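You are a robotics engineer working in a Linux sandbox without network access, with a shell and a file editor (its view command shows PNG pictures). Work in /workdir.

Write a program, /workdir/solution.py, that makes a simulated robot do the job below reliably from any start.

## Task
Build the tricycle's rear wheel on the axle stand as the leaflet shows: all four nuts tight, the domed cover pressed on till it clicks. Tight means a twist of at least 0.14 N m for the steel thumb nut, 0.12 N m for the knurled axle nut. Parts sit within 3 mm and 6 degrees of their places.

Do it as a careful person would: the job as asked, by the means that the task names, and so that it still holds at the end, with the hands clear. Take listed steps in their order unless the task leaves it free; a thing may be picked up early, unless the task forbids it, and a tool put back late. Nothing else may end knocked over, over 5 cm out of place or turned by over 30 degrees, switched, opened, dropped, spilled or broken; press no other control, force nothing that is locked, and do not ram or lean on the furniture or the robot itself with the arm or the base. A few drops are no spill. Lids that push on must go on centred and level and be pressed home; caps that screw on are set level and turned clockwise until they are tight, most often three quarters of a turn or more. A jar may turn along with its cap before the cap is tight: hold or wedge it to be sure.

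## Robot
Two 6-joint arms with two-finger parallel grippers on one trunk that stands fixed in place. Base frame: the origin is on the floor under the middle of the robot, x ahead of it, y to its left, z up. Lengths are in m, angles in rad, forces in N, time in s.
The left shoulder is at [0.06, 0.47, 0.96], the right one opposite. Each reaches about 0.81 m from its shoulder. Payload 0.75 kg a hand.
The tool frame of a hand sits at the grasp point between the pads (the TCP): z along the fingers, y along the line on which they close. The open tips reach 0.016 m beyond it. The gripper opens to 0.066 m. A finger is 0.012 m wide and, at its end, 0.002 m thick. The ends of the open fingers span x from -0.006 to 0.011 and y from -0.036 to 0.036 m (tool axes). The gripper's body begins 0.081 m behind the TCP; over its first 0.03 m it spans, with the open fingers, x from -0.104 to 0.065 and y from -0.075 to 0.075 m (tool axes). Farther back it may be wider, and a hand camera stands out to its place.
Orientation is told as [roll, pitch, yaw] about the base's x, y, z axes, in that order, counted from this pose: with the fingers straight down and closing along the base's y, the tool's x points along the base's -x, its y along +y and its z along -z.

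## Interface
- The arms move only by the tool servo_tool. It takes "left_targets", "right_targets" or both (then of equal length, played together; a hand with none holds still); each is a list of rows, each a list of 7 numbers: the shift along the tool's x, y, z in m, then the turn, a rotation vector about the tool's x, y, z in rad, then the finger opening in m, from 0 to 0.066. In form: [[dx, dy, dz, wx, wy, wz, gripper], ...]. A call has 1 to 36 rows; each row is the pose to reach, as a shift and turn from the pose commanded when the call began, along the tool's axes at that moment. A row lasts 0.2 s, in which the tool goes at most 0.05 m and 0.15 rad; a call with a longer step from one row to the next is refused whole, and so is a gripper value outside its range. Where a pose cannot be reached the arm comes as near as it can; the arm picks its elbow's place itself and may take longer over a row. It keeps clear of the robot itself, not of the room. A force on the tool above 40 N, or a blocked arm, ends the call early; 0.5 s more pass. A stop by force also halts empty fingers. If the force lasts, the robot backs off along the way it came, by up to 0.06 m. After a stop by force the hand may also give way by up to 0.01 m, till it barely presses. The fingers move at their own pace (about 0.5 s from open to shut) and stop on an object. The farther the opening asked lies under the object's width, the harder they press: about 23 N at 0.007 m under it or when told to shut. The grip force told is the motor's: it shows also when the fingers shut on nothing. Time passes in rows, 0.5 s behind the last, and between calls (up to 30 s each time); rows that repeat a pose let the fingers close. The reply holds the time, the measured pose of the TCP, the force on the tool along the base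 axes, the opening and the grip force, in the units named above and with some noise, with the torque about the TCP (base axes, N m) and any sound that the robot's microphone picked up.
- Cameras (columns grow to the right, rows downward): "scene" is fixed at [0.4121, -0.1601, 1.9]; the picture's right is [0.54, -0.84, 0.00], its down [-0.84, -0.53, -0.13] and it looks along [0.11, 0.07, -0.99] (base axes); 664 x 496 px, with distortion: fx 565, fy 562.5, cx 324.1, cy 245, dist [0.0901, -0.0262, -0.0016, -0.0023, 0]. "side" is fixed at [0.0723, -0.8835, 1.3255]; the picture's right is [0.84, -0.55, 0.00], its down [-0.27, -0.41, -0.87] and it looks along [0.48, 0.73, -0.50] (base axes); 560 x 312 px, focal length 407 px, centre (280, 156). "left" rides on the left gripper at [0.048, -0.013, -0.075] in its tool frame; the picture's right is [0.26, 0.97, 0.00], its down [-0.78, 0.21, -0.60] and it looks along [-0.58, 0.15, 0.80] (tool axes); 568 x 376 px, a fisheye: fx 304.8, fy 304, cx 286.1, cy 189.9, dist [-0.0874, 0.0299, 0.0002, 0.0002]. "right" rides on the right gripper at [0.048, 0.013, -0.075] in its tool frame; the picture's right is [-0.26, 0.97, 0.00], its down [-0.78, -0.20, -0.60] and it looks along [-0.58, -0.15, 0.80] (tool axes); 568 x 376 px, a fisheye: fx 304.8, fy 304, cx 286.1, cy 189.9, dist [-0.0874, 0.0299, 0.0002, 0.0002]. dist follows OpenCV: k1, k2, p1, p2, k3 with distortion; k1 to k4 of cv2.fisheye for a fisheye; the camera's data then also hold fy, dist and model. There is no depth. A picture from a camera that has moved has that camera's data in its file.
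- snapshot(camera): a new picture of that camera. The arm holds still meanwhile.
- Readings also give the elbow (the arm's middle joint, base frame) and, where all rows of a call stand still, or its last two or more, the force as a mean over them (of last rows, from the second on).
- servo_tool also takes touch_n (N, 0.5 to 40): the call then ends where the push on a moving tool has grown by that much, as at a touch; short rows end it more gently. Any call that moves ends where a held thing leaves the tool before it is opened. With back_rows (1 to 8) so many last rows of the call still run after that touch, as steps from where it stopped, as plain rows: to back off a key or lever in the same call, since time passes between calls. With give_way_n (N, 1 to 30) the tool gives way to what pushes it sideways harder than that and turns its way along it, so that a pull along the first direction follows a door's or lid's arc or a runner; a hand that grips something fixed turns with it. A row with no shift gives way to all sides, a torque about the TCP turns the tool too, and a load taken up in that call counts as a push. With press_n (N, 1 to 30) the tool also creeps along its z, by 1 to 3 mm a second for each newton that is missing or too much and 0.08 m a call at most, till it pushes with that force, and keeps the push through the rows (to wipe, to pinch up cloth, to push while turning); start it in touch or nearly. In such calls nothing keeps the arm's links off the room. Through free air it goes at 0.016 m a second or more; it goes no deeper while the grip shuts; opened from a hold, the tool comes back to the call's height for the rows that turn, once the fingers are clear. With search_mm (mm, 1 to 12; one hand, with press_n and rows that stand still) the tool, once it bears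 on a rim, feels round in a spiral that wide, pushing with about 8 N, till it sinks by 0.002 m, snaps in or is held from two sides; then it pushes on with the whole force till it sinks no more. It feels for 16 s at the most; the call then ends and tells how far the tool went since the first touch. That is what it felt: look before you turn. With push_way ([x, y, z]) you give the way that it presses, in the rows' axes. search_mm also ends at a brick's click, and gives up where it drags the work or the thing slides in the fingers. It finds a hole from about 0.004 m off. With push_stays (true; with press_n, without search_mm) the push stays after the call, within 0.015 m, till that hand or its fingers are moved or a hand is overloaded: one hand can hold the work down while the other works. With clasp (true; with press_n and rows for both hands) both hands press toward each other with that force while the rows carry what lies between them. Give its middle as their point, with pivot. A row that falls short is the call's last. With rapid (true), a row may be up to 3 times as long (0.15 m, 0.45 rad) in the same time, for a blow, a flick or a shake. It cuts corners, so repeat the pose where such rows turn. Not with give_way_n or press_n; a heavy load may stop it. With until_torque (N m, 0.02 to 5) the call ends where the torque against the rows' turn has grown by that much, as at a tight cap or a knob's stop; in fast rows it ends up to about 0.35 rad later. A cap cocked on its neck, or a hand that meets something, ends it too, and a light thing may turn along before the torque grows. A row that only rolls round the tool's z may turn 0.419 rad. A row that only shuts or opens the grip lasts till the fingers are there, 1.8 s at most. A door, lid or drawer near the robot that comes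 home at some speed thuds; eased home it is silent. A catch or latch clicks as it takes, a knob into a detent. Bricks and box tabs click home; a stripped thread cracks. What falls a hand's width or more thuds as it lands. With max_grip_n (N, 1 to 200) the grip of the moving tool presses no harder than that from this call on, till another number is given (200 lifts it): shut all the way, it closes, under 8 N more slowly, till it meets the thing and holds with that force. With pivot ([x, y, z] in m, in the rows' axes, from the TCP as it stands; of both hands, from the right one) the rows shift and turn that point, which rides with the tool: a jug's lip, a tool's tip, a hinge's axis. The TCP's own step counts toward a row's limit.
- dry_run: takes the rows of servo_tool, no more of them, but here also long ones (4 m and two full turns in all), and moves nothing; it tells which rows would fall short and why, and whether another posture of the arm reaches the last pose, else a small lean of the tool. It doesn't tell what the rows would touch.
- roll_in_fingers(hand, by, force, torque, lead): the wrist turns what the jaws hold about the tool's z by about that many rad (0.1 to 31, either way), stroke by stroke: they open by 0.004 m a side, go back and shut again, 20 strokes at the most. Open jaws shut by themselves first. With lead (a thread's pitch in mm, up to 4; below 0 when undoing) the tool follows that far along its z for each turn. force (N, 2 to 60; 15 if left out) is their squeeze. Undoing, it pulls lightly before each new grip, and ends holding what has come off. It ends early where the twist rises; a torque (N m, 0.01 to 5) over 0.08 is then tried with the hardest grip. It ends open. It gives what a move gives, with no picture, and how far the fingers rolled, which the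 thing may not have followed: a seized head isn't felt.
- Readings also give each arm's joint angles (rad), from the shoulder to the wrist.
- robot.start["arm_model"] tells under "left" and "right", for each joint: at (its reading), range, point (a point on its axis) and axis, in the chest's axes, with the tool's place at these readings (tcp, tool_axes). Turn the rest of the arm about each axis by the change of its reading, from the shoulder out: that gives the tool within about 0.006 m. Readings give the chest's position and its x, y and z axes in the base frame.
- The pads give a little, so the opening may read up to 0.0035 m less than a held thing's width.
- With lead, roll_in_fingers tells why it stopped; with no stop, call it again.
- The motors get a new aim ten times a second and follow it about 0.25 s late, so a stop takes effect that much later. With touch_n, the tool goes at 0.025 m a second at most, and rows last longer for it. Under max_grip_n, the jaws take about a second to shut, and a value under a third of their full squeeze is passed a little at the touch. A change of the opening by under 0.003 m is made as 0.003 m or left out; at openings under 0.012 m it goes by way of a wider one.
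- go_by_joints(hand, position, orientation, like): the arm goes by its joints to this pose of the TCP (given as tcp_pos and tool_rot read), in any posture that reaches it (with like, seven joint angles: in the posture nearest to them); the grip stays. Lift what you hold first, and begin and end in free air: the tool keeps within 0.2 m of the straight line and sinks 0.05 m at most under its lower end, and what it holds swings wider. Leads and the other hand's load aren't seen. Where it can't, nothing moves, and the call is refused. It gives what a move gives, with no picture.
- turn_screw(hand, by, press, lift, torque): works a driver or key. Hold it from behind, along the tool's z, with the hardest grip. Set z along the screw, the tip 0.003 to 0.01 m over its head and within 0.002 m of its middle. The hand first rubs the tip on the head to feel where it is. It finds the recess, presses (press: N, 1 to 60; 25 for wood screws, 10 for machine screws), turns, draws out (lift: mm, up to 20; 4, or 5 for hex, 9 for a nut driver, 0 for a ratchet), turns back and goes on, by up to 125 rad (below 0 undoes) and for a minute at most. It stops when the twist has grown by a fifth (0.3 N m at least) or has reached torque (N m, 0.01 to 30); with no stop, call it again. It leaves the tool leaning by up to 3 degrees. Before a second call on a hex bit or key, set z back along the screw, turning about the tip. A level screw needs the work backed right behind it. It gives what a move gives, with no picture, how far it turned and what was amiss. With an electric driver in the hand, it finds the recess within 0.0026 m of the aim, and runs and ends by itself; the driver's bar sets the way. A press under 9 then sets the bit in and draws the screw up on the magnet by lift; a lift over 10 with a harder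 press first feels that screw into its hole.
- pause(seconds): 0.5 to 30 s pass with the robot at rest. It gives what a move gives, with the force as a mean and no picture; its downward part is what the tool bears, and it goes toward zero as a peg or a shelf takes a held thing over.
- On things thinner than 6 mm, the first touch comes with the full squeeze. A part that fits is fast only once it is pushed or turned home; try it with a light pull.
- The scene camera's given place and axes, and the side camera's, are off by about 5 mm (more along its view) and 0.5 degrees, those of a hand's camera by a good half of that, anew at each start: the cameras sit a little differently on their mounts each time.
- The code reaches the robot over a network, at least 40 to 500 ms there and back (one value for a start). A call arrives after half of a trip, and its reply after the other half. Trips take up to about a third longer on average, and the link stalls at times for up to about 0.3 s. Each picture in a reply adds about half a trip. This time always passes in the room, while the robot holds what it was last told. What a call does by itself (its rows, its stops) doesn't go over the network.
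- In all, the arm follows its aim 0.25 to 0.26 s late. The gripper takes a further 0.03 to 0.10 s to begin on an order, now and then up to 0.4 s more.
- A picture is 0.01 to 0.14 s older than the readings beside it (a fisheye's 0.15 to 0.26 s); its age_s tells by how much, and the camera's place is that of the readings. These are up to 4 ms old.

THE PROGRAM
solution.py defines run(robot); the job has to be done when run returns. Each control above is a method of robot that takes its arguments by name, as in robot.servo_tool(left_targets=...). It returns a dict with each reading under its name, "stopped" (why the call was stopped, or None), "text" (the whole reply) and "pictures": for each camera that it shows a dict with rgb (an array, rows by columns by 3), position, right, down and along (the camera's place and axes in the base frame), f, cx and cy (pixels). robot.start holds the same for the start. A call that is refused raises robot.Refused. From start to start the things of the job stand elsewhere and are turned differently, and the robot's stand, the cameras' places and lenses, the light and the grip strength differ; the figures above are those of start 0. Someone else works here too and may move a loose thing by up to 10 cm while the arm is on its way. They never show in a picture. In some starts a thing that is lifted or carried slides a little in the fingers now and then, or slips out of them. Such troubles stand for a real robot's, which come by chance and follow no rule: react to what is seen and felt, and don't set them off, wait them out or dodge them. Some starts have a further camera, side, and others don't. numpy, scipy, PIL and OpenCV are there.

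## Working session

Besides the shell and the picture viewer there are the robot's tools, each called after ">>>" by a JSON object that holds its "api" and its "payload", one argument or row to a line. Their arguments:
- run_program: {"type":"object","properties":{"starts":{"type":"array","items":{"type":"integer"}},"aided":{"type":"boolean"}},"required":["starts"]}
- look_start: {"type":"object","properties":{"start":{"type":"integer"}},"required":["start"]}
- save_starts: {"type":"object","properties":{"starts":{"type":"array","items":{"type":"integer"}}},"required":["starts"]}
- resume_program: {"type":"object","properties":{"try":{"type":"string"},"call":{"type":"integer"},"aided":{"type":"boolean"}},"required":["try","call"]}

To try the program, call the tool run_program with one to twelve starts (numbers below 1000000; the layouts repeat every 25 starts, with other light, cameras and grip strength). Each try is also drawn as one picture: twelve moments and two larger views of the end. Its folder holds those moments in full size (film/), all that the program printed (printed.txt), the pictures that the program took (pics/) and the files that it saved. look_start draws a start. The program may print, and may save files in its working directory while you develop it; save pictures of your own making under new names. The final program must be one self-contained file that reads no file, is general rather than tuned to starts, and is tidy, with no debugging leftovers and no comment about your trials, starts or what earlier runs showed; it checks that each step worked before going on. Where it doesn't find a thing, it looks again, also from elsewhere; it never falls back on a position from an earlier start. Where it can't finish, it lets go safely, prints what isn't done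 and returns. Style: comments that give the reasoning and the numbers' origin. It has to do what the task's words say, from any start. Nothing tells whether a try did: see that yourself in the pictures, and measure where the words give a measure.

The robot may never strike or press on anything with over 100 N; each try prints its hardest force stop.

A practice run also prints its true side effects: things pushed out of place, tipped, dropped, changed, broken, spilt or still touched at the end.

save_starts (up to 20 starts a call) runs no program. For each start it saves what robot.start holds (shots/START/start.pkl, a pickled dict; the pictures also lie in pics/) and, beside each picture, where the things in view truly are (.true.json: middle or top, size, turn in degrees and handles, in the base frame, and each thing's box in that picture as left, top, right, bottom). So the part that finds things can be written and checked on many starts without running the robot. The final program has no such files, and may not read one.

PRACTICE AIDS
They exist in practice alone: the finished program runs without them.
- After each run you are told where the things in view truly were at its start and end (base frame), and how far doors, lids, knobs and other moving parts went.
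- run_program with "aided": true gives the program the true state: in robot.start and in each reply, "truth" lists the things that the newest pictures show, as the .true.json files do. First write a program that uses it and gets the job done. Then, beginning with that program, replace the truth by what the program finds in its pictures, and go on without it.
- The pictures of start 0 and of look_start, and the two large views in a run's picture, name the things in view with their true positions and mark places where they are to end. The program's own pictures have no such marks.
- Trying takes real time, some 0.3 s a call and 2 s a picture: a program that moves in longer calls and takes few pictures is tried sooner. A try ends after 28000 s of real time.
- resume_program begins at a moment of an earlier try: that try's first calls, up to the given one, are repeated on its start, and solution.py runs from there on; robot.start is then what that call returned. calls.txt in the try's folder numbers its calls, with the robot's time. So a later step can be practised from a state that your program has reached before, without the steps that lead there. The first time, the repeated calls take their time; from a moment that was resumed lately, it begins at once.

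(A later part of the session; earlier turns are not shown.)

```bash
cd /workdir && cat src/c_shapes.py src/d_arm.py
```

```text
# ------------------------------------------------------------------- the parts
# Sizes in mm, measured from close pictures of the parts. Each frame has its origin in the middle
# of the part's underside and z along its axis, the way up that the leaflet shows.

def rim(middle, x, y, z):
    corners = [(middle + x, y, z), (middle - x, y, z), (middle - x, -y, z), (middle + x, -y, z)]
    return list(zip(corners, corners[1:] + corners[:1]))


def sleeve(bore, radius, height, chamfer):
    low, high = chamfer, height - chamfer
    return Shape(tubes=[(0, 0, bore, radius, low, high)], walls=[(0, 0, radius, low, high)],
                 rings=[(0, 0, r, z) for r in (bore, radius) for z in (low, high)])


STUD_CIRCLE = 44.1 * MM
STUDS = [STUD_CIRCLE / MM * heading(a * DEG)[:2] for a in (0, 120, 240)]
# The stand and two pegs are fixed on the board; all share the board's frame.
AXLE = np.array([40.0, 0, 0]) * MM
BOARD = dict(boxes=[((-159.6, -390, -8.5), (159.6, 390, 0))], lines=rim(0, 159.6, 390, 0) + rim(0, 160, 390, -8.5))
STAND = dict(boxes=[((-9.6, -64.8, 0), (89.6, 64.8, 14.6))], lines=rim(40, 49.6, 64.8, 14.6) + rim(40, 50, 65, 0),
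             tubes=[(40, 0, 0, 13.1, 14, 23.4), (40, 0, 0, 4.8, 22, 81), (40, 0, 0, 2.9, 80, 92.8),
                    (-110, 230, 0, 4.2, 0, 13), (-110, 290, 0, 4.2, 0, 13)],
             rings=[(40, 0, 13.1, 22.6), (40, 0, 2.9, 92.8), (-110, 290, 4.2, 13)],
             walls=[(40, 0, 4.8, 24, 80), (40, 0, 3.9, 83, 91), (-110, 290, 4.2, 0, 13)])
SHAPES = {
    "board": Shape(**BOARD),
    "stand": Shape(**STAND),
    "fixture": Shape(**{name: BOARD.get(name, []) + STAND[name] for name in STAND}),
    "collar": sleeve(4.9, 10.7, 12, 0.6),
    "studded disc": Shape(
        tubes=[(0, 0, 5, 73.1, 0, 1.3), (0, 0, 5, 65.6, 0, 12), (0, 0, 7, 10.8, 12, 31.4)]
        + [(*s, 0, 1.7, 12, 27.8) for s in STUDS],
        rings=[(0, 0, 73.1, 1.3), (0, 0, 65.6, 12), (0, 0, 10.8, 31.4), (0, 0, 7, 31.4)],
        walls=[(0, 0, 10.8, 13, 31)] + [(*s, 1.8, 13, 27) for s in STUDS]),
    "tyre": Shape(tubes=[(0, 0, 67, 77, 0.9, 20.8), (0, 0, 67, 84, 7, 14)],
                  rings=[(0, 0, 66.6, 20.8), (0, 0, 67, 0.9)],
                  bends=[(79.2, 14.1, 6.7, 1), (79.2, 7, 6.7, -1)]),
    "drilled disc": Shape(
        tubes=[(0, 0, 63.1, 73.2, 12, 13.5), (0, 0, 63.1, 65.6, 0, 12), (0, 0, 11.3, 65.6, 0, 2.7),
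               (0, 0, 11.3, 16.1, 0, 15.7)],
        rings=[(0, 0, 73.2, 13.2), (0, 0, 63.1, 13.5), (0, 0, 16.1, 15.7), (0, 0, 11.3, 15.7)]
        + [(*s, 3.3, 2.7) for s in STUDS]),
    "thumb nut": Shape(
        tubes=[(0, 0, 2.3, 9.9, 11, 18), (0, 0, 2.3, 9.3, 9.2, 20), (0, 0, 2.3, 7, 0, 9.2)],
        rings=[(0, 0, 9.3, 20), (0, 0, 2.3, 20), (0, 0, 9.3, 9.2), (0, 0, 7, 0), (0, 0, 2.3, 0)],
        walls=[(0, 0, 9.9, 11, 18), (0, 0, 7, 0, 9.2)]),
    "bush": Shape(tubes=[(0, 0, 4.9, 13, 10, 18), (0, 0, 4.9, 6.8, 0, 10)],
                  rings=[(0, 0, 13, 18), (0, 0, 4.9, 18), (0, 0, 13, 10), (0, 0, 6.8, 0), (0, 0, 4.9, 0)],
                  walls=[(0, 0, 13, 10, 18), (0, 0, 6.8, 0, 10)]),
    "washer": sleeve(5.55, 19.6, 5.1, 0),
    "axle nut": sleeve(3.7, 10.4, 12, 0.1),
    "cover": Shape(tubes=[(0, 0, 0, 19, 0, 13.8), (0, 0, 0, 14, 13, 19)], walls=[(0, 0, 19, 0, 13.8)],
                   rings=[(0, 0, 19, 0), (0, 0, 19, 13.8)], bends=[(10.4, 12.9, 8.2, 1)]),
    # A finger's three clearest edges, in the tool frame, from the face that grips.
    **{f"finger {s}": Shape(lines=[((7.5, 0, 16.3), (-1, 0, 16.3)),
                                   ((-1.8, 0.25 * s, 14), (-19.5, 5.15 * s, -35)),
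                                   ((9, 3.25 * s, 14), (17, 19.7 * s, -25))]) for s in (1, -1)},
}
RADIUS = {"collar": 10.7, "studded disc": 73.1, "tyre": 86, "drilled disc": 73.2, "thumb nut": 10,
          "bush": 13, "washer": 19.6, "axle nut": 10.6, "cover": 19}
HEIGHT = {"collar": 12, "studded disc": 32, "tyre": 21.5, "drilled disc": 16, "thumb nut": 20,
          "bush": 18, "washer": 5, "axle nut": 12, "cover": 21}
RADIUS, HEIGHT = ({kind: size * MM for kind, size in table.items()} for table in (RADIUS, HEIGHT))
BOARD_THICKNESS = 8.5 * MM
PEG_SHOULDER = 8 * MM       # the washer waits on a peg, this far above the board

# The corners of one finger's two convex pieces, blade and root: tool x, y from the gripping face, z.
FINGER = [np.array(piece) * MM for piece in (
    [(8.5, 0, 16.3), (-1, 0, 16.3), (8.5, 2.3, 16.3), (-1, 2.3, 16.3),
     (19.8, 5.4, -38.6), (19.8, 25.4, -38.6), (-20.8, 5.4, -38.6), (-16, 22, -38.6)],
    [(x, y, z) for x, z in ((20, -38.6), (25, -42), (27.5, -50), (25, -58), (19, -62), (19, -80), (-24, -80),
                            (-24, -46), (-20.8, -38.6)) for y in (5.4 - 0.105 * (z + 38.6), 29)])]
# The gripper's body: its rail, the camera's side and the block opposite (spans from the data sheet).
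PALM = np.array([(x, y, z) for z in (-81, -111) for x, half in ((-104, 30), (-65, 30), (-25, 75), (25, 75), (65, 30))
                 for y in np.linspace(-half, half, 7)]
                + [(x, y, -70) for x in (40, 58) for y in (-26, -13, 0, 13, 26)]) * MM


# ---------------------------------------------------------------------- the arms

class Trouble(Exception):
    """A step that went wrong, and why."""


ACROSS = np.array([0.0, 1.0, 0.0])
WIDE_OPEN = 66 * MM
# Joint angles here: waist, upper arm from the upright, elbow bend, forearm roll, wrist pitch, hand
# roll. The bounds keep off the stops, the straight elbow and the straight wrist, where it would flip.
LOWEST = np.array([-2.0, -1.0, 0.28, -2.6, 0.3, -2.8])
HIGHEST = np.array([2.0, 1.36, 2.7, 2.6, 2.1, 2.8])
STIFFNESS = np.array([72, 265, 227, 10.4, 37, 10.4])     # N m per rad that a joint is off its aim
# What sets the true hand apart from the read one, with its usual size: the joints' zeros, the shift
# and turn of the arm's foot against the bench, and the shift and turn of the camera on the hand.
ERROR_SIZES = np.array([0.015] * 3 + [0.04] * 3 + [0.010] * 3 + [0.010] * 3 + [0.0025] * 3 + [0.004] * 3)


class Arm:
    """One arm: its kinematics, what its pictures have told of its errors, and its moves."""

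    def __init__(self, robot, side):
        self.robot, self.side = robot, side
        model = robot.start["arm_model"][side]
        point = np.array(model["point"])
        self.shoulder = point[1] + robot.start["chest position"]
        self.links = [norm(point[3] - point[1]), norm(point[5] - point[3]), norm(model["tcp"] - point[5])]
        self.errors, self.error_cov = np.zeros(18), np.diag(ERROR_SIZES ** 2)
        self.read(robot.start)
        self.aim, self.opening = self.q.copy(), WIDE_OPEN
        self.extra_lead = np.zeros((2, 6))      # learnt part of the lead, moving down and up in angle
        self.mounts = []                        # the camera in the tool frame, as the readings give it
        self.cast = None                        # the camera's tint
        self.held = None                        # the part in the fingers, in the tool frame

    # Kinematics as read.

    def chain(self, q):
        """TCP, tool axes and the 6 x 6 Jacobian at the joint angles q."""
        p, R, points, axes = self.shoulder, np.eye(3), [], []
        upper, fore, hand = self.links
        for angle, axis, length in zip(q, (UP, ACROSS, ACROSS, UP, ACROSS, UP), (0, upper, fore, 0, hand, 0)):
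            points.append(p)
            axes.append(R @ axis)
            R = R @ turn(axis * angle)
            p = p + R[:, 2] * length
        axes = np.array(axes)
        return p, R, np.vstack([cross(axes, p - np.array(points)).T, axes.T])

    def angles(self, p, R):
        upper, fore, hand = self.links
        wrist = p - R[:, 2] * hand - self.shoulder
        bend = np.arccos(np.clip((wrist @ wrist - upper ** 2 - fore ** 2) / (2 * upper * fore), -1, 1))
        waist = azimuth_of(wrist)
        lift = (np.arctan2(norm(wrist[:2]), wrist[2])
                - np.arctan2(fore * np.sin(bend), upper + fore * np.cos(bend)))
        W = (turn(UP * waist) @ turn(ACROSS * (lift + bend))).T @ R
        return np.array([waist, lift, bend, np.arctan2(W[1, 2], W[0, 2]), np.arccos(np.clip(W[2, 2], -1, 1)),
                         np.arctan2(W[2, 1], -W[2, 0])])

    def read(self, reply):
        R = Rotation.from_euler("xyz", reply[self.side + "_tool_rot"]).as_matrix() @ FINGERS_DOWN
        self.q = self.angles(np.array(reply[self.side + "_tcp_pos"]), R)
        self.width = reply[self.side + "_gripper_width"]
        self.reply = reply

    # Kinematics as calibrated.

    def pose(self, q=None):
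        """Where the hand truly is, in the bench's frame."""
        p, R, _ = self.chain((self.q if q is None else q) + self.errors[:6])
        foot = turn(self.errors[9:12])
        return self.shoulder + self.errors[6:9] + foot @ (p - self.shoulder), foot @ R

    def solve(self, p, R):
        foot = turn(self.errors[9:12])
        return self.angles(self.shoulder + (p - self.shoulder - self.errors[6:9]) @ foot,
                           foot.T @ R) - self.errors[:6]

    def slack(self, p, R):
        """How far (rad) the joint nearest to its bound is inside it; below 0 the pose is out of reach."""
        q = self.solve(p, R)
        return min((q - LOWEST).min(), (HIGHEST - q).min())

    def mount(self):
        p, R = (np.mean(values, 0) for values in zip(*self.mounts))
        return p, Rotation.from_matrix(R).as_matrix()

    def camera(self, q):
        """The camera's true pose, and how it changes (shift, turn) with each of the errors."""
        p, R = self.pose(q)
        offset, axes = self.mount()
        eye = p + R @ (offset + self.errors[12:15])
        joints = self.chain(q + self.errors[:6])[2]
        J = np.zeros((6, 18))
        J[:, :6] = np.vstack([joints[:3] - skew(eye - p) @ joints[3:], joints[3:]])
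        J[:, 6:12] = np.block([[np.eye(3), -skew(eye - self.shoulder)], [np.zeros((3, 3)), np.eye(3)]])
        J[:, 12:] = np.kron(np.eye(2), R)
        return eye, R @ turn(self.errors[15:]) @ axes, J

    def hand_in(self, view):
        """The hand's pose when the view was taken, from the camera's."""
        offset, axes = self.mount()
        R = view.R @ (turn(self.errors[15:]) @ axes).T
        return view.p - R @ (offset + self.errors[12:15]), R

    def calibrate_mount(self, picture):
        """The fingers show where the camera sits on the hand."""
        view = self.view_of(picture)
        view.hidden = View(picture).hidden
        offset, axes = self.mount()
        view.p, view.R = offset, axes
        fingers = [Body(f"finger {s}", ACROSS * s * self.width / 2) for s in (1, -1)]
        edges = [visible_edges(view, finger) for finger in fingers]
        points = np.vstack([finger.p + edge[0] for finger, edge in zip(fingers, edges)])
        shifts = np.mgrid[-8:8.1:0.8, -7:7.1:0.8, -9:9.1:1.5].reshape(3, -1).T * MM
        score = edge_agreement(view, edge_map(view, 1.5), view.project(points - shifts[:, None]),
                               np.vstack([edge[2] for edge in edges]))
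        expect(view, ERROR_SIZES[12], ERROR_SIZES[15])
        view.p = offset + shifts[score.argmax()]
        fit([view], fingers, (5, 4, 3, 2, 1.5))
        if view.match < 0.7:
            return False
        self.errors[12:] = np.r_[view.p - offset, rotvec(view.R @ axes.T)]
        self.error_cov[12:, 12:] = view.cov + np.diag([0.3 * MM] * 3 + [0.001] * 3) ** 2
        return True

    def view_of(self, picture):
        """The picture as a View at the calibrated pose, with the fingers masked out."""
        view = View(picture, 1.0 if self.cast is None else self.cast)
        p, R, _ = self.chain(self.q)
        self.mounts.append(((view.p - p) @ R, R.T @ view.R))
        offset, axes = self.mount()
        R = view.R @ axes.T
        view.q = self.q = self.angles(view.p - R @ offset, R)     # the picture has the newest reading
        # The joints creep and flex a little between pictures, so old pictures slowly lose weight.
        self.error_cov[6:12, 6:12] += np.diag([0.3 * MM] * 3 + [0.0004] * 3) ** 2
        self.expect_view(view)
        p, R = self.pose()
        mask = np.zeros(view.hidden.shape, np.uint8)
        share = np.linspace(0, 1, 5)[:, None, None, None]     # straight edges bend in a fisheye
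        for side in (1, -1):
            for piece in FINGER:
                corners = (piece + ACROSS * self.width / 2) * (1, side, 1)
                points = (corners[:, None] * share + corners * (1 - share)).reshape(-1, 3)
                cv2.fillConvexPoly(mask, cv2.convexHull(view.project(p + points @ R.T).astype(np.int32)), 1)
        view.hidden |= cv2.dilate(mask, np.ones((7, 7))) > 0
        return view

    def expect_view(self, view):
        """Set a view to the camera's calibrated pose, free to move by as much as that is in doubt."""
        view.p, view.R, J = self.camera(view.q)
        view.cov = J @ self.error_cov @ J.T + np.diag([0.15 * MM] * 3 + [0.0006] * 3) ** 2
        view.prior, view.placed = (view.p.copy(), view.R.copy(), np.linalg.inv(view.cov)), False
        return view.prior

    def snapshot(self):
        picture = self.robot.snapshot(camera=self.side)["pictures"][self.side]
        if self.cast is None:       # the first picture is a wide one, with the table in it
            self.cast = colour_cast(picture)
        return self.view_of(picture)

    def learn(self, view, prior):
        """Kalman step: take the view's fitted pose into the errors."""
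        p, R, information = prior
        gain = self.error_cov @ self.camera(view.q)[2].T @ information
        self.errors += gain @ np.r_[view.p - p, rotvec(view.R @ R.T)]
        self.error_cov -= gain @ (np.linalg.inv(information) - view.cov) @ gain.T

    # Moves.

    def send(self, aims, **options):
        """Play these joint aims as rows; steps over the rows' limits are cut into shorter ones."""
        rows, last = [], self.aim
        for aim in aims:
            (p0, R0, _), (p1, R1, _) = self.chain(last), self.chain(aim)
            n = int(max(norm(p1 - p0) / 0.046, norm(rotvec(R0.T @ R1)) / 0.138)) + 1
            rows += [last + (aim - last) * (i + 1) / n for i in range(n)]
            last = aim
        while rows:
            part, rows = rows[:36], rows[36:]
            p0, R0, _ = self.chain(self.aim)
            targets = [[*((p - p0) @ R0).tolist(), *rotvec(R0.T @ R).tolist(), float(self.opening)]
                       for p, R, _ in map(self.chain, part)]
            self.read(self.robot.servo_tool(**{self.side + "_targets": targets}, **options))
            if self.reply["stopped"]:
                self.aim = self.q.copy()    # a stop leaves the aim where the arm is
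                return False
            self.aim = part[-1]
        return True

    def leads(self, q):
        """How far the aim has to be ahead of each joint to move it down and up in angle.

        Friction holds a joint until then. For the shoulder and the elbow it grows with the weight
        they bear, so with the reach of the wrist and of the forearm.
        """
        upper, fore, _ = self.links
        forearm = fore * np.sin(q[1] + q[2])
        reach = upper * np.sin(q[1]) + forearm
        return self.extra_lead + [[-0.0045, -0.002 - 0.033 * reach, 0.012 - 0.07 * forearm, -0.003, -0.003, -0.003],
                                  [0.0045, 0.005, 0.008, 0.003, 0.002, 0.003]]

    def follow(self, path, rest=1, free=True, **options):
        """Take the joints along `path`, leading each by its friction. `free`: nothing is touched."""
        lead, last, way, aims = self.aim - self.q, self.q, np.zeros(6), []
        for q in path:
            share = np.minimum(np.abs(q - last) / 0.001, 1)
            lead = lead + share * (np.where(q > last, *self.leads(q)[::-1]) - lead)
            way += share * (np.sign(q - last) - way)
            aims.append(q + lead)
            last = q
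        if not self.send(aims + aims[-1:] * rest, **options):
            return False
        if free and rest:
            # The wrist joints jitter from call to call, so they teach less.
            miss = (last - self.q) * np.abs(way) * [0.8, 0.8, 0.7, 0.3, 0.3, 0.3]
            self.extra_lead += np.clip(miss, -0.01, 0.01) * [0.7 - 0.3 * way, 0.7 + 0.3 * way]
        return True

    def line(self, p, R, step=0.03, start=None):
        """Joint angles along the straight way to a pose, eased at both ends."""
        p0, R0 = start or self.pose()
        w = rotvec(R @ R0.T)
        n = int(max(norm(p - p0) / step, norm(w) / 0.1)) + 1
        return [self.solve(p0 + (p - p0) * s, turn(w * s) @ R0) for s in eased(n)]

    def move(self, p, R, step=0.03, **options):
        return self.follow(self.line(p, R, step), **options)

    def arc(self, start, end, step=0.04):
        """A long way: straight in the joints, which never takes the wrist through its flip."""
        (p0, R0), (p1, R1) = self.pose(start), self.pose(end)
        n = int(max(norm(p1 - p0) / step, norm(rotvec(R1 @ R0.T)) / 0.11, np.abs(end - start).max() / 0.2)) + 1
        return [start + (end - start) * s for s in eased(n)]

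    def settle(self, p, R, tolerance, tries=4, step=0.03):
        """Go to a pose and correct until the TCP is within `tolerance` (m; one, or one per axis)."""
        for _ in range(tries):
            if not self.move(p, R, step):
                return False
            if norm((self.pose()[0] - p) / tolerance) < 1:
                break
        return True

    def grip(self, opening, **options):
        self.opening = float(np.clip(opening, 0, WIDE_OPEN))
        return self.send([self.aim], **options)


def eased(n):
    """Shares of a way in about n steps; longer ways get short first and last steps against sway."""
    steps = np.ones(n) if n < 3 else np.r_[0.4, np.ones(n - 1), 0.4, 0.2]
    return np.cumsum(steps) / steps.sum()
```

```bash
cd /workdir && cat src/e_find.py src/f_bench.py
```

```text
# ------------------------------------------------------ finding things in pictures

BIG = ("studded disc", "tyre", "drilled disc")
SMALL = ("collar", "thumb nut", "bush", "washer", "axle nut", "cover")
COUNT = {"thumb nut": 3}    # one of each other part
EITHER_WAY_UP = ("collar", "washer", "axle nut", "tyre")


def top_view(view, image, origin, half, pitch):
    """`image` laid on the level plane through the body `origin`: values, places, where it is seen."""
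    x, y = np.meshgrid(*(np.arange(-h, h, pitch) for h in half), indexing="ij")
    places = origin.p + np.dstack([x, y, 0 * x]) @ origin.R.T
    uv = view.project(places)
    seen = view.shows(uv, 1) & ((places - view.p) @ view.R[:, 2] > 0.02)
    return view.sample(uv, image), places, seen


def peaks(score, apart, least, most):
    """Indices of the highest local maxima."""
    rows, columns = np.nonzero((score >= cv2.dilate(score, np.ones((apart, apart)))) & (score > least))
    order = np.argsort(-score[rows, columns])[:most]
    return rows[order], columns[order]


def has_colour(kind, rgb):
    """From 0 to 1, how much each pixel has that thing's colour. Ratios stand any light."""
    r, g, b = np.moveaxis(rgb + 1, -1, 0)
    if kind == "board":
        value = np.minimum(((r - b) / (r + b) - 0.1) / 0.08, (1.5 - r / g) / 0.1) * (r > 0.7 * np.median(r))
    elif kind == "tyre":
        value = (0.85 * np.median(r) - np.maximum(r, g)) / (0.2 * np.median(r))
    else:
        value = (r / g - 1.4) / 0.2
    return np.clip(value, 0, 1).astype(np.float32)


def colour_places(view, kind, origin, half, yaw=0.0):
    """The likeliest places of a large thing: its colour within its outline and not around it."""
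    pitch = 5 * MM
    colour, places, seen = top_view(view, has_colour(kind, view.smooth), origin, half, pitch)
    x, y = np.mgrid[-90:91, -90:91] * pitch
    if kind == "board":
        x, y = np.abs(x * np.cos(yaw) + y * np.sin(yaw)), np.abs(y * np.cos(yaw) - x * np.sin(yaw))
        inside, outside = (x < 0.16) & (y < 0.39), (x < 0.2) & (y < 0.43)
    else:
        radius, r = RADIUS[kind], np.hypot(x, y)[66:-66, 66:-66]
        inside, outside = (r < radius) & (r > (0.066 if kind == "tyre" else 0)), r < radius + 0.03
    kernel = inside / inside.sum() - (outside & ~inside) / (outside & ~inside).sum()
    score = cv2.filter2D((colour - 0.5) * seen, -1, kernel.astype(np.float32), borderType=cv2.BORDER_CONSTANT)
    best = peaks(score, 11, 0.12, 4)
    return list(zip(score[best], places[best]))


def align_by_wood(view, board, things):
    """Bring a view that is off by degrees to where it shows wood just where the bare board is."""
    pitch, half = 4 * MM, np.array([0.2, 0.44])
    x, y = np.meshgrid(*(np.arange(-h, h, pitch) for h in half))
    bare = ((np.abs(x) < 0.16) & (np.abs(y) < 0.39)).ravel()
    X = board.p + np.c_[x.ravel(), y.ravel(), 0 * x.ravel()] @ board.R.T
    for body in things:
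        bare &= ~body.shape.blocks((X - body.p) @ body.R, (view.p - body.p) @ body.R)
    plan = cv2.GaussianBlur(bare.reshape(x.shape).astype(np.float32), (0, 0), 1)
    uv = np.mgrid[4:view.width:9, 4:view.height:9].reshape(2, -1).T.astype(float)
    uv = uv[view.shows(uv)]
    wood, rays = has_colour("board", view.sample(uv)) - 0.5, view.rays(uv)
    mean, cov, random = np.zeros(6), 2 * view.cov, np.random.default_rng(0)
    for _ in range(12):     # draw poses, keep the best tenth, and draw again about those
        moves = random.multivariate_normal(mean, cov, 300)
        sight = rays @ Rotation.from_rotvec(-moves[:, 3:]).as_matrix() @ board.R
        eye = ((view.p + moves[:, :3] - board.p) @ board.R)[:, None]
        hits = eye[..., :2] + sight[..., :2] * eye[..., 2:] / np.maximum(-sight[..., 2:], 1e-3)
        score = view.sample((hits + half) / pitch, plan) @ wood - 0.1 * (moves @ view.prior[2] * moves).sum(1)
        best = moves[np.argsort(-score)[:30]]
        mean, cov = best.mean(0), 1.3 * np.cov(best.T) + 0.1 * cov
    view.p, view.R = view.p + mean[:3], turn(mean[3:]) @ view.R


def blobs(view, origin, half):
    """Places that differ in colour from what lies around them, over about a small part's width."""
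    rgb, places, seen = top_view(view, view.smooth, origin, half, 2 * MM)
    sight = view.p - places
    distance = np.linalg.norm(sight, axis=2)
    seen &= (distance < 0.48) & (sight[..., 2] > 0.35 * distance)
    if not seen.any():
        return []
    rgb = np.clip(rgb, 0, 255).astype(np.uint8)
    nearest = distance_transform_edt(~seen, return_distances=False, return_indices=True)
    rgb = rgb[tuple(nearest)]       # what isn't seen counts as its nearest neighbour that is
    ground = cv2.medianBlur(rgb, 41).astype(np.float32)     # a median keeps the board's edge
    odd = np.minimum(np.linalg.norm(rgb - ground, axis=2) / (ground.mean(2) + 30) / 0.45, 1) * seen
    score = np.zeros(seen.shape, np.float32)
    for width in (4, 7):    # a blob falls off in all directions, a stripe or an edge only in one
        smooth = cv2.GaussianBlur(odd.astype(np.float32), (0, 0), width)
        xx, yy, xy = (cv2.Sobel(smooth, cv2.CV_32F, *order, scale=width ** 2 / 4) for order in ((2, 0), (0, 2), (1, 1)))
        score = np.maximum(score, (-(xx + yy) / 2 - np.hypot((xx - yy) / 2, xy)) * seen)
    best = peaks(score, 11, 0.11, 20)
    return list(zip(score[best], places[best]))


def shifted_to_edges(view, field, body, radius, pitch, others=()):
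    """Slide a guess over the level plane to where the picture's edges agree best; gives its merit."""
    pixel = norm(body.p - view.p) / view.focal[0]
    local, uv, normal, _ = visible_edges(view, body, others, max(3, RADIUS.get(body.kind, 0.1) / pixel / 8))
    if len(uv) < 12:
        return -np.inf
    steps = np.arange(-radius, radius + 1e-9, pitch)
    shifts = np.array([(x, y, 0) for x in steps for y in steps])
    if body.kind in SMALL:      # a small part moves in the picture without changing its form
        uv = uv + (view.project(body.middle + shifts) - view.project(body.middle))[:, None]
    else:
        uv = view.project(body.p + local @ body.R.T + shifts[:, None])
    score = edge_agreement(view, field, uv, normal)
    body.p = body.p + shifts[score.argmax()]
    return score.max() * np.sqrt(len(normal))


def spun_to_edges(view, disc, others, spins):
    """Turn a disc by that one of `spins` which lays its three studs or holes on the picture's edges."""
    start, scores = disc.R, []
    for spin in spins:
        disc.R = start @ turn(UP * spin)
        local, uv, normal, _ = visible_edges(view, disc, others, 2)
        near = np.abs(np.hypot(local[:, 0], local[:, 1]) - STUD_CIRCLE) < 11 * MM
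        agreement = edge_agreement(view, view.edges(), uv[near], normal[near]) if near.any() else 0
        scores.append((agreement - 0.05) * near.sum() * (1 - 0.1 * abs(spin) / spins[-1]))
    if max(scores) > 4:
        start = start @ turn(UP * spins[np.argmax(scores)])
    disc.R = start


def evidence(body):
    """After a fit: outline that lies on edges speaks for a guess, the rest against it."""
    return (body.match - 0.4) * body.seen


def colour_fits(view, body):
    """Tells apart what has nearly the same outline: the black collar from the brass nut, and so on."""
    angle = np.arange(24) * np.pi / 12
    ring = np.c_[np.cos(angle), np.sin(angle), 0 * angle]

    def colours(X):
        uv = view.project(X)
        return view.sample(uv[view.shows(uv)]) + 1

    # The upper face shows a part's own colour; the sides of bright metal mirror the wood.
    face = body.middle + body.axis * np.sign(body.axis[2]) * HEIGHT[body.kind] / 2 * (abs(body.axis[2]) > 0.5)
    r = RADIUS[body.kind] * (0.88 if body.kind == "tyre" else 0.7)
    own, around = colours(face + r * ring @ body.R.T), colours(body.middle + 2.4 * r * ring)
    if len(own) < 4 or len(around) < 4:
        return False
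    red, green, blue = np.median(own, 0)
    light, yellow = green / np.median(around), (green - blue) / (green + blue)
    if body.kind.endswith("disc"):
        return red > 1.4 * green
    if body.kind in ("collar", "tyre"):
        return light < 0.9 and yellow < 0.22
    if body.kind == "axle nut":
        return red < 1.9 * green and (yellow > 0.09 or green > 235)     # glare bleaches the brass
    if body.kind in ("washer", "cover"):
        middle = colours(face + np.vstack([ring * r * MM for r in (2, 5, 8)]) @ body.R.T)
        if len(middle) and (middle.std(0).max() > 0.1 * middle.mean()) != (body.kind == "washer"):
            return False    # the one has a hole, the other is plain
    return yellow < 0.27 and (light > 0.62 or body.kind in ("thumb nut", "washer"))


# ------------------------------------------------------------- what lies where

WORK_AREA = (0.23, 0.57)    # half sizes, about the board's middle, of where parts are sought


class Bench:
    """The robot's picture of the work place, and the looking that keeps it true."""

    def __init__(self, robot):
        self.robot = robot
        self.left, self.right = self.arms = [Arm(robot, side) for side in ("left", "right")]
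        self.board = self.stand = self.axle = None
        self.wheel = None       # all that is built, as one body that can spin on the axle
        self.loose, self.built = [], []     # the loose parts; the kinds of the built ones
        self.strange = []       # places where something showed that could not be made out

    def other(self, arm):
        return self.left if arm is self.right else self.right

    def on_board(self, p):
        """How far (m) inside the board's edge a place is, and the way out over the nearest edge."""
        local = (p - self.board.p) @ self.board.R
        inside = np.array([0.16, 0.39]) - np.abs(local[:2])
        i = inside.argmin()
        return inside[i], self.board.R[:, i] * np.sign(local[i])

    def floor(self, p):
        return self.board.p[2] - (BOARD_THICKNESS if self.on_board(p)[0] < 0 else 0)

    def held(self, arm):
        p, R = arm.pose()
        return [Body(arm.held.kind, p + R @ arm.held.p, R @ arm.held.R)] if arm.held else []

    def standing(self):
        return [self.stand] + [self.wheel] * bool(self.built) + self.loose

    def things(self, but=None):
        bodies = self.standing() + [b for arm in self.arms for b in self.held(arm)]
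        return [body for body in bodies if body is not but]

    # Room for the hand.

    def clearance(self, p, R, opening, but=None):
        """Least distance from the hand at this pose to the table, the leaflet and the things on it."""
        X = p + hand_points(opening) @ R.T
        local = (X - self.board.p) @ self.board.R
        over_board = (np.abs(local[:, :2]) < (0.163, 0.393)).all(1)
        # The fingertips may come close to the table; their height is planned apart.
        gap = min((local[:, 2] + BOARD_THICKNESS * ~over_board).min() + 6 * MM,
                  (0.185 + 0.2 * local[:, 2] - local[:, 0]).min())      # the leaflet leans back behind the board
        for body in self.standing():
            if body is not but and (norm(body.p - p) < 0.3 or body is self.stand):
                gap = min(gap, body.shape.distance((X - body.p) @ body.R).min())
        return gap

    def rest(self, arm):
        """Up and back beside the trunk, clear of the other arm's work and the scene camera's view."""
        p = np.array([0.24, 0.33 * np.sign(arm.shoulder[1]), 0.98])
        if norm(arm.pose()[0] - p) > 0.04:
            self.cross_to(arm, p, leaning(0.5 * azimuth_of(p - arm.shoulder), 0), rest=0)

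    def cross_to(self, arm, p, R, **options):
        """Go to a pose over everything that stands in the way."""
        here, axes = arm.pose()
        for lift in np.arange(0, 0.2, 0.015):
            level = min(here[2], p[2]) + lift
            over = [np.r_[point[:2], max(point[2], level)] for point in (here, p)]
            start, end = arm.solve(over[0], axes), arm.solve(over[1], R)
            if all(self.clear_way(arm, *arm.pose(start + (end - start) * s)) for s in np.linspace(0, 1, 16)[1:-1]):
                break
        path = arm.line(over[0], axes) if over[0][2] > here[2] + 1 * MM else []
        path += arm.arc(start, end)
        path += arm.line(p, R, start=(over[1], R)) if over[1][2] > p[2] + 1 * MM else []
        return arm.follow(path, **options)

    def clear_way(self, arm, p, R):
        """Whether a hand in passing, and what it holds, keeps a safe 15 mm from everything."""
        if self.stand is None:
            return p[2] > 0.9
        if arm.held:
            kind, axes = arm.held.kind, R @ arm.held.R
            angle = np.arange(24) * np.pi / 12
            ring = RADIUS[kind] * np.c_[np.cos(angle), np.sin(angle), 0 * angle]
            X = p + R @ arm.held.p + np.vstack([ring * s for s in (0, 0.25, 0.5, 0.75, 1)]) @ axes.T
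            if X[:, 2].min() < self.board.p[2] + 0.012 or any(
                    body.shape.distance((X - body.p) @ body.R).min() < 0.013
                    for body in self.standing()):
                return False
        return p[2] > self.board.p[2] + 0.035 and self.clearance(p, R, arm.width) > 0.015

    # Looking.

    def look(self, arm):
        """A picture from the hand, its pose fitted to the board, the stand and the wheel so far."""
        view = arm.snapshot()
        self.place(arm, view)
        return view

    def place(self, arm, view):
        """Fit the view to the landmarks; if they lie on its edges, the arm learns from that."""
        cov = arm.error_cov
        for lost in (0, 0.3):
            arm.error_cov = cov + np.diag(np.r_[lost * ERROR_SIZES[:12], np.zeros(6)]) ** 2
            prior, trials = arm.expect_view(view), [copy.copy(view)]
            if np.trace(view.cov[3:, 3:]) > (0.25 * DEG) ** 2:  # enough to take one edge for its neighbour
                trials.append(copy.copy(view))
                align_by_wood(trials[-1], self.board, self.things())
            for trial in trials:
                near = [body for body in self.loose if norm(body.p - view.p) < 0.3 and body.resting]
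                # Loose parts tie the pictures together where little else shows, but only loosely.
                marks = [expect(body.copy(), (1 * MM, 1 * MM, 0.3 * MM), 0.003, 0.02) for body in near]
                trial.wheel = [self.wheel_in(trial)] if self.built else []
                fit([trial], [self.board, self.stand] + trial.wheel + marks, (4, 3, 2, 1.5),
                    [body for body in self.loose if body not in near] + self.held(arm))
            best = max(trials, key=evidence)
            if best.seen > 40 and best.match > 0.55:
                view.__dict__.update(best.__dict__, placed=True)
                arm.learn(view, prior)
                self.wheel, = view.wheel or [self.wheel]
                return
        arm.error_cov = cov
        arm.expect_view(view)
        view.prior, view.match, view.seen = None, 0, 0

    def wheel_in(self, view):
        """The wheel, ready for a fit: it has a little play on the axle, and spins at a touch."""
        wheel = self.wheel.copy()
        wheel.p, wheel.R = self.axle, turn(UP * azimuth_of(wheel.R[:, 0]))
        if "studded disc" in self.built and norm(view.p - self.axle) < 0.3:
            spun_to_edges(view, wheel, self.things(self.wheel), np.arange(-12, 12.1, 1.5) * DEG)
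        return expect(wheel, 0.3 * MM, 0.004, 0.02)

    def look_at(self, arm, point, distance, leans=(-0.15, 0.05, 0.25, 0.45, 0.65), turns=(0, 0.3, -0.3, 0.6, -0.6)):
        """Look at a point from `distance` or a little more, as steeply as the arm can."""
        # Just short of the fingertips, the picture is free on both sides.
        sight = unit(np.array([-0.42, 0.0, 0.9]))
        outward = azimuth_of(point - arm.shoulder)
        for far, lean, off in itertools.product((distance, distance + 0.03, distance + 0.06), leans, turns):
            R = leaning(0.7 * outward + off, lean)
            p = point - R @ (arm.mount()[0] + far * sight)
            if arm.slack(p, R) > 0.04 and self.clearance(p, R, WIDE_OPEN) > 0.025:
                self.rest(self.other(arm))
                arm.opening = WIDE_OPEN
                self.cross_to(arm, p, R, rest=2)
                return self.look(arm)
        return None

    def recognise(self, view, place, kinds, radius=12 * MM):
        """The part of one of these kinds that best explains the edges near a place, or None."""
        field, guesses = view.edges(), []
        others = [body for body in self.things()
                  if body not in self.loose or norm((body.middle - place)[:2]) > radius + 8 * MM]
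        for kind in kinds:
            for body, resting in self.guesses(kind, place):
                odds = 1 if body.tilt < 0.01 else 0.85 if body.tilt < 3 else 0.75    # most parts stand upright
                merit = shifted_to_edges(view, field, body, radius, max(radius / 8, 1.5 * MM), others)
                guesses.append((merit * odds, odds, resting, body))
        best = None
        for merit, odds, resting, body in sorted(guesses, key=lambda guess: -guess[0])[:8]:
            if merit > 0:
                self.refine(body, [view], resting, others, (4, 3, 2, 1.5))
                if body.kind.endswith("disc"):
                    spun_to_edges(view, body, others, np.arange(-60, 60, 1.5) * DEG)
                    self.refine(body, [view], resting, others, (2, 1.5))
                body.merit = (body.all_round - 0.35) * body.seen * odds
                if (body.seen > 15 and body.all_round > 0.45 and colour_fits(view, body)
                        and (best is None or body.merit > best.merit)):
                    best = body
        return best

    def guesses(self, kind, place):
        """The ways in which a part may lie at a place, each with whether it stands flat."""
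        inside, outward = self.on_board(place)
        top, radius, half = self.board.p[2], RADIUS[kind], HEIGHT[kind] / 2
        floors = [z for z, there in ((top, inside > -0.012), (top - BOARD_THICKNESS, inside < 0.012 - radius)) if there]
        poses = [(floor + half, UP, True) for floor in floors]
        if kind == "washer":
            poses.append((top + PEG_SHOULDER + half, UP, True))
        if kind in ("thumb nut", "bush"):
            poses += [(floor + half, -UP, True) for floor in floors]
        if kind in SMALL and radius < 0.015:
            full = np.pi if kind in EITHER_WAY_UP else 2 * np.pi
            # Of two like ends, the top is the one that fell outwards, off the board.
            ways = azimuth_of(outward) + np.arange(-full / 2, full / 2, np.pi / 6)
            poses += [(floor + radius, heading(way), False) for floor in floors for way in ways]
        if -radius - 0.012 < inside < 0.014:    # over half off the board, resting on its edge
            for tilt in (np.arcsin(min(BOARD_THICKNESS / (share * radius), 0.7)) for share in (1, 1.7)):
                poses.append((top - BOARD_THICKNESS + radius * np.sin(tilt) + half * np.cos(tilt),
                              UP * np.cos(tilt) + outward * np.sin(tilt), False))
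        for z, axis, resting in poses:
            yield Body(kind, np.r_[place[:2], z] - axis * half, swing(UP, axis)), resting

    def refine(self, body, views, resting, others, reaches=(3, 2, 1.5), steady=False):
        """Fit a loose part; one that stands flat keeps its height and stays level."""
        spin = 0.1 if body.kind.endswith("disc") else 0.01
        if resting or steady:
            expect(body, (0.01, 0.01, 0.4 * MM if resting else 1 * MM), 0.005, spin)
        else:
            expect(body, (0.01, 0.01, 2 * MM), 0.2)
        fit(views, [body], reaches, others)
        body.resting = resting

    def note(self, body):
        """Enter a part that was seen, unless a clearer sighting speaks against it."""
        rivals = [old for old in self.loose if norm(old.middle - body.middle) < 0.018]
        left = COUNT.get(body.kind, 1) - self.built.count(body.kind)
        alike = sorted((old for old in self.loose if old.kind == body.kind and old not in rivals),
                       key=lambda old: -old.merit)
        rivals += alike[max(left - 1, 0):]
        if left and all(body.merit > old.merit for old in rivals):
            self.loose = [old for old in self.loose if old not in rivals] + [body]
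            self.strange += [old.middle for old in rivals]
        else:
            self.strange.append(body.middle)

    def doubtful(self):
        """The places where something showed that no known part accounts for."""
        self.strange = [place for i, place in enumerate(self.strange)
                        if all(norm((place - other)[:2]) > 0.02 for other in self.strange[:i])
                        and all(norm((place - body.middle)[:2]) > RADIUS[body.kind] + 0.008 for body in self.loose)]
        return self.strange

    def missing(self):
        return 11 - len(self.loose + self.built) - sum(bool(arm.held) for arm in self.arms)

    def nearer_arm(self, place):
        return self.right if norm((place - self.right.shoulder)[:2]) < 0.72 else self.left

    def spot_small(self, view):
        """Note all small parts that a hand's picture shows."""
        plane = Body("board", self.board.p + UP * 0.01, self.board.R)
        for score, place in blobs(view, plane, WORK_AREA):
            around = place + np.array([(0, 0, 0), (1, 0, 0), (-1, 0, 0), (0, 1, 0), (0, -1, 0)]) * 6 * MM
            if not any(body.shape.blocks((around - body.p) @ body.R, (view.p - body.p) @ body.R).sum() > 3
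                       for body in self.things() if body.kind not in SMALL):
                body = self.recognise(view, place, SMALL)
                if body:
                    self.note(body)
                elif score > 0.17:
                    self.strange.append(place)

    def spot_big(self, view, kinds=BIG):
        plane = Body("board", self.board.p + UP * 0.012, self.board.R)
        for group in (("tyre",), ("studded disc", "drilled disc")):
            for _, place in colour_places(view, group[0], plane, WORK_AREA) if set(group) & set(kinds) else ():
                body = norm((place - self.axle)[:2]) > 0.1 and self.recognise(view, place, group)
                if body:
                    self.note(body)

    def survey(self):
        """Look over the whole board with both hands, and from other places while parts are missing."""
        self.strange = []
        for x, shift in ((-0.09, 0), (-0.03, 0.08), (-0.12, -0.08)):
            for arm, stations in ((self.right, (0.03, -0.15, -0.33)), (self.left, (0.16, 0.34))):
                views = [self.look_at(arm, self.board.p + self.board.R @ (x, shift + y, 0), 0.3) for y in stations]
                for view in filter(None, views):
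                    self.place(arm, view)   # again, with what the later pictures have taught
                    if view.placed:
                        self.spot_big(view)
                        self.spot_small(view)
            for place in sorted(self.doubtful(), key=lambda place: -self.on_board(place)[0])[:4]:
                view = self.missing() and self.look_at(self.nearer_arm(place), place, 0.15)
                if view and view.placed:
                    self.spot_small(view)
            if not self.missing():
                return

    def find_board(self, picture):
        """Fit the board and the stand to a fixed camera's picture; they then define the bench's frame."""
        view = View(picture, colour_cast(picture))
        reach = Body("board", (0.55, 0, 0.75))     # the area before the robot, at the height of a table
        _, place, yaw = max(((*best, yaw) for yaw in np.arange(-30, 31, 3) * DEG
                             for best in colour_places(view, "board", reach, (0.55, 0.9), yaw)[:1]),
                            key=lambda found: found[0], default=(0, None, 0))
        if place is None:
            return False
        fixture = Body("fixture", place, turn(UP * yaw))
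        shifted_to_edges(view, view.edges(), fixture, 0.03, 0.003)
        fit([view], [expect(fixture, (0.02, 0.02, 0.005), 0.002, 0.05)], (8, 5, 3, 2, 1.5))
        # The board is level, which the camera's given pose misses by a little.
        fixture.R = turn(UP * azimuth_of(fixture.R[:, 0]))
        fit([expect(view, 0.008, 0.7 * DEG)], [expect(fixture, (0.01, 0.01, 1e-5), 1e-4, 0.05)], (3, 2, 1.5))
        if fixture.all_round < 0.4:
            return False
        self.board, self.stand = (Body(kind, fixture.p, fixture.R) for kind in ("board", "stand"))
        self.axle = fixture.p + fixture.R @ AXLE
        self.wheel = Body("wheel", self.axle)
        self.spot_big(view)
        return True


def hand_points(opening):
    """Points all over the fingers and the gripper's body, in the tool frame."""
    blade, root = FINGER
    share = np.linspace(0, 1, 9)[:, None, None]
    finger = np.vstack([(blade[:4] * (1 - share) + blade[[4, 6, 5, 7]] * share).reshape(-1, 3), root])
    finger = finger + ACROSS * opening / 2
    return np.vstack([finger, finger * (1, -1, 1), PALM])
```

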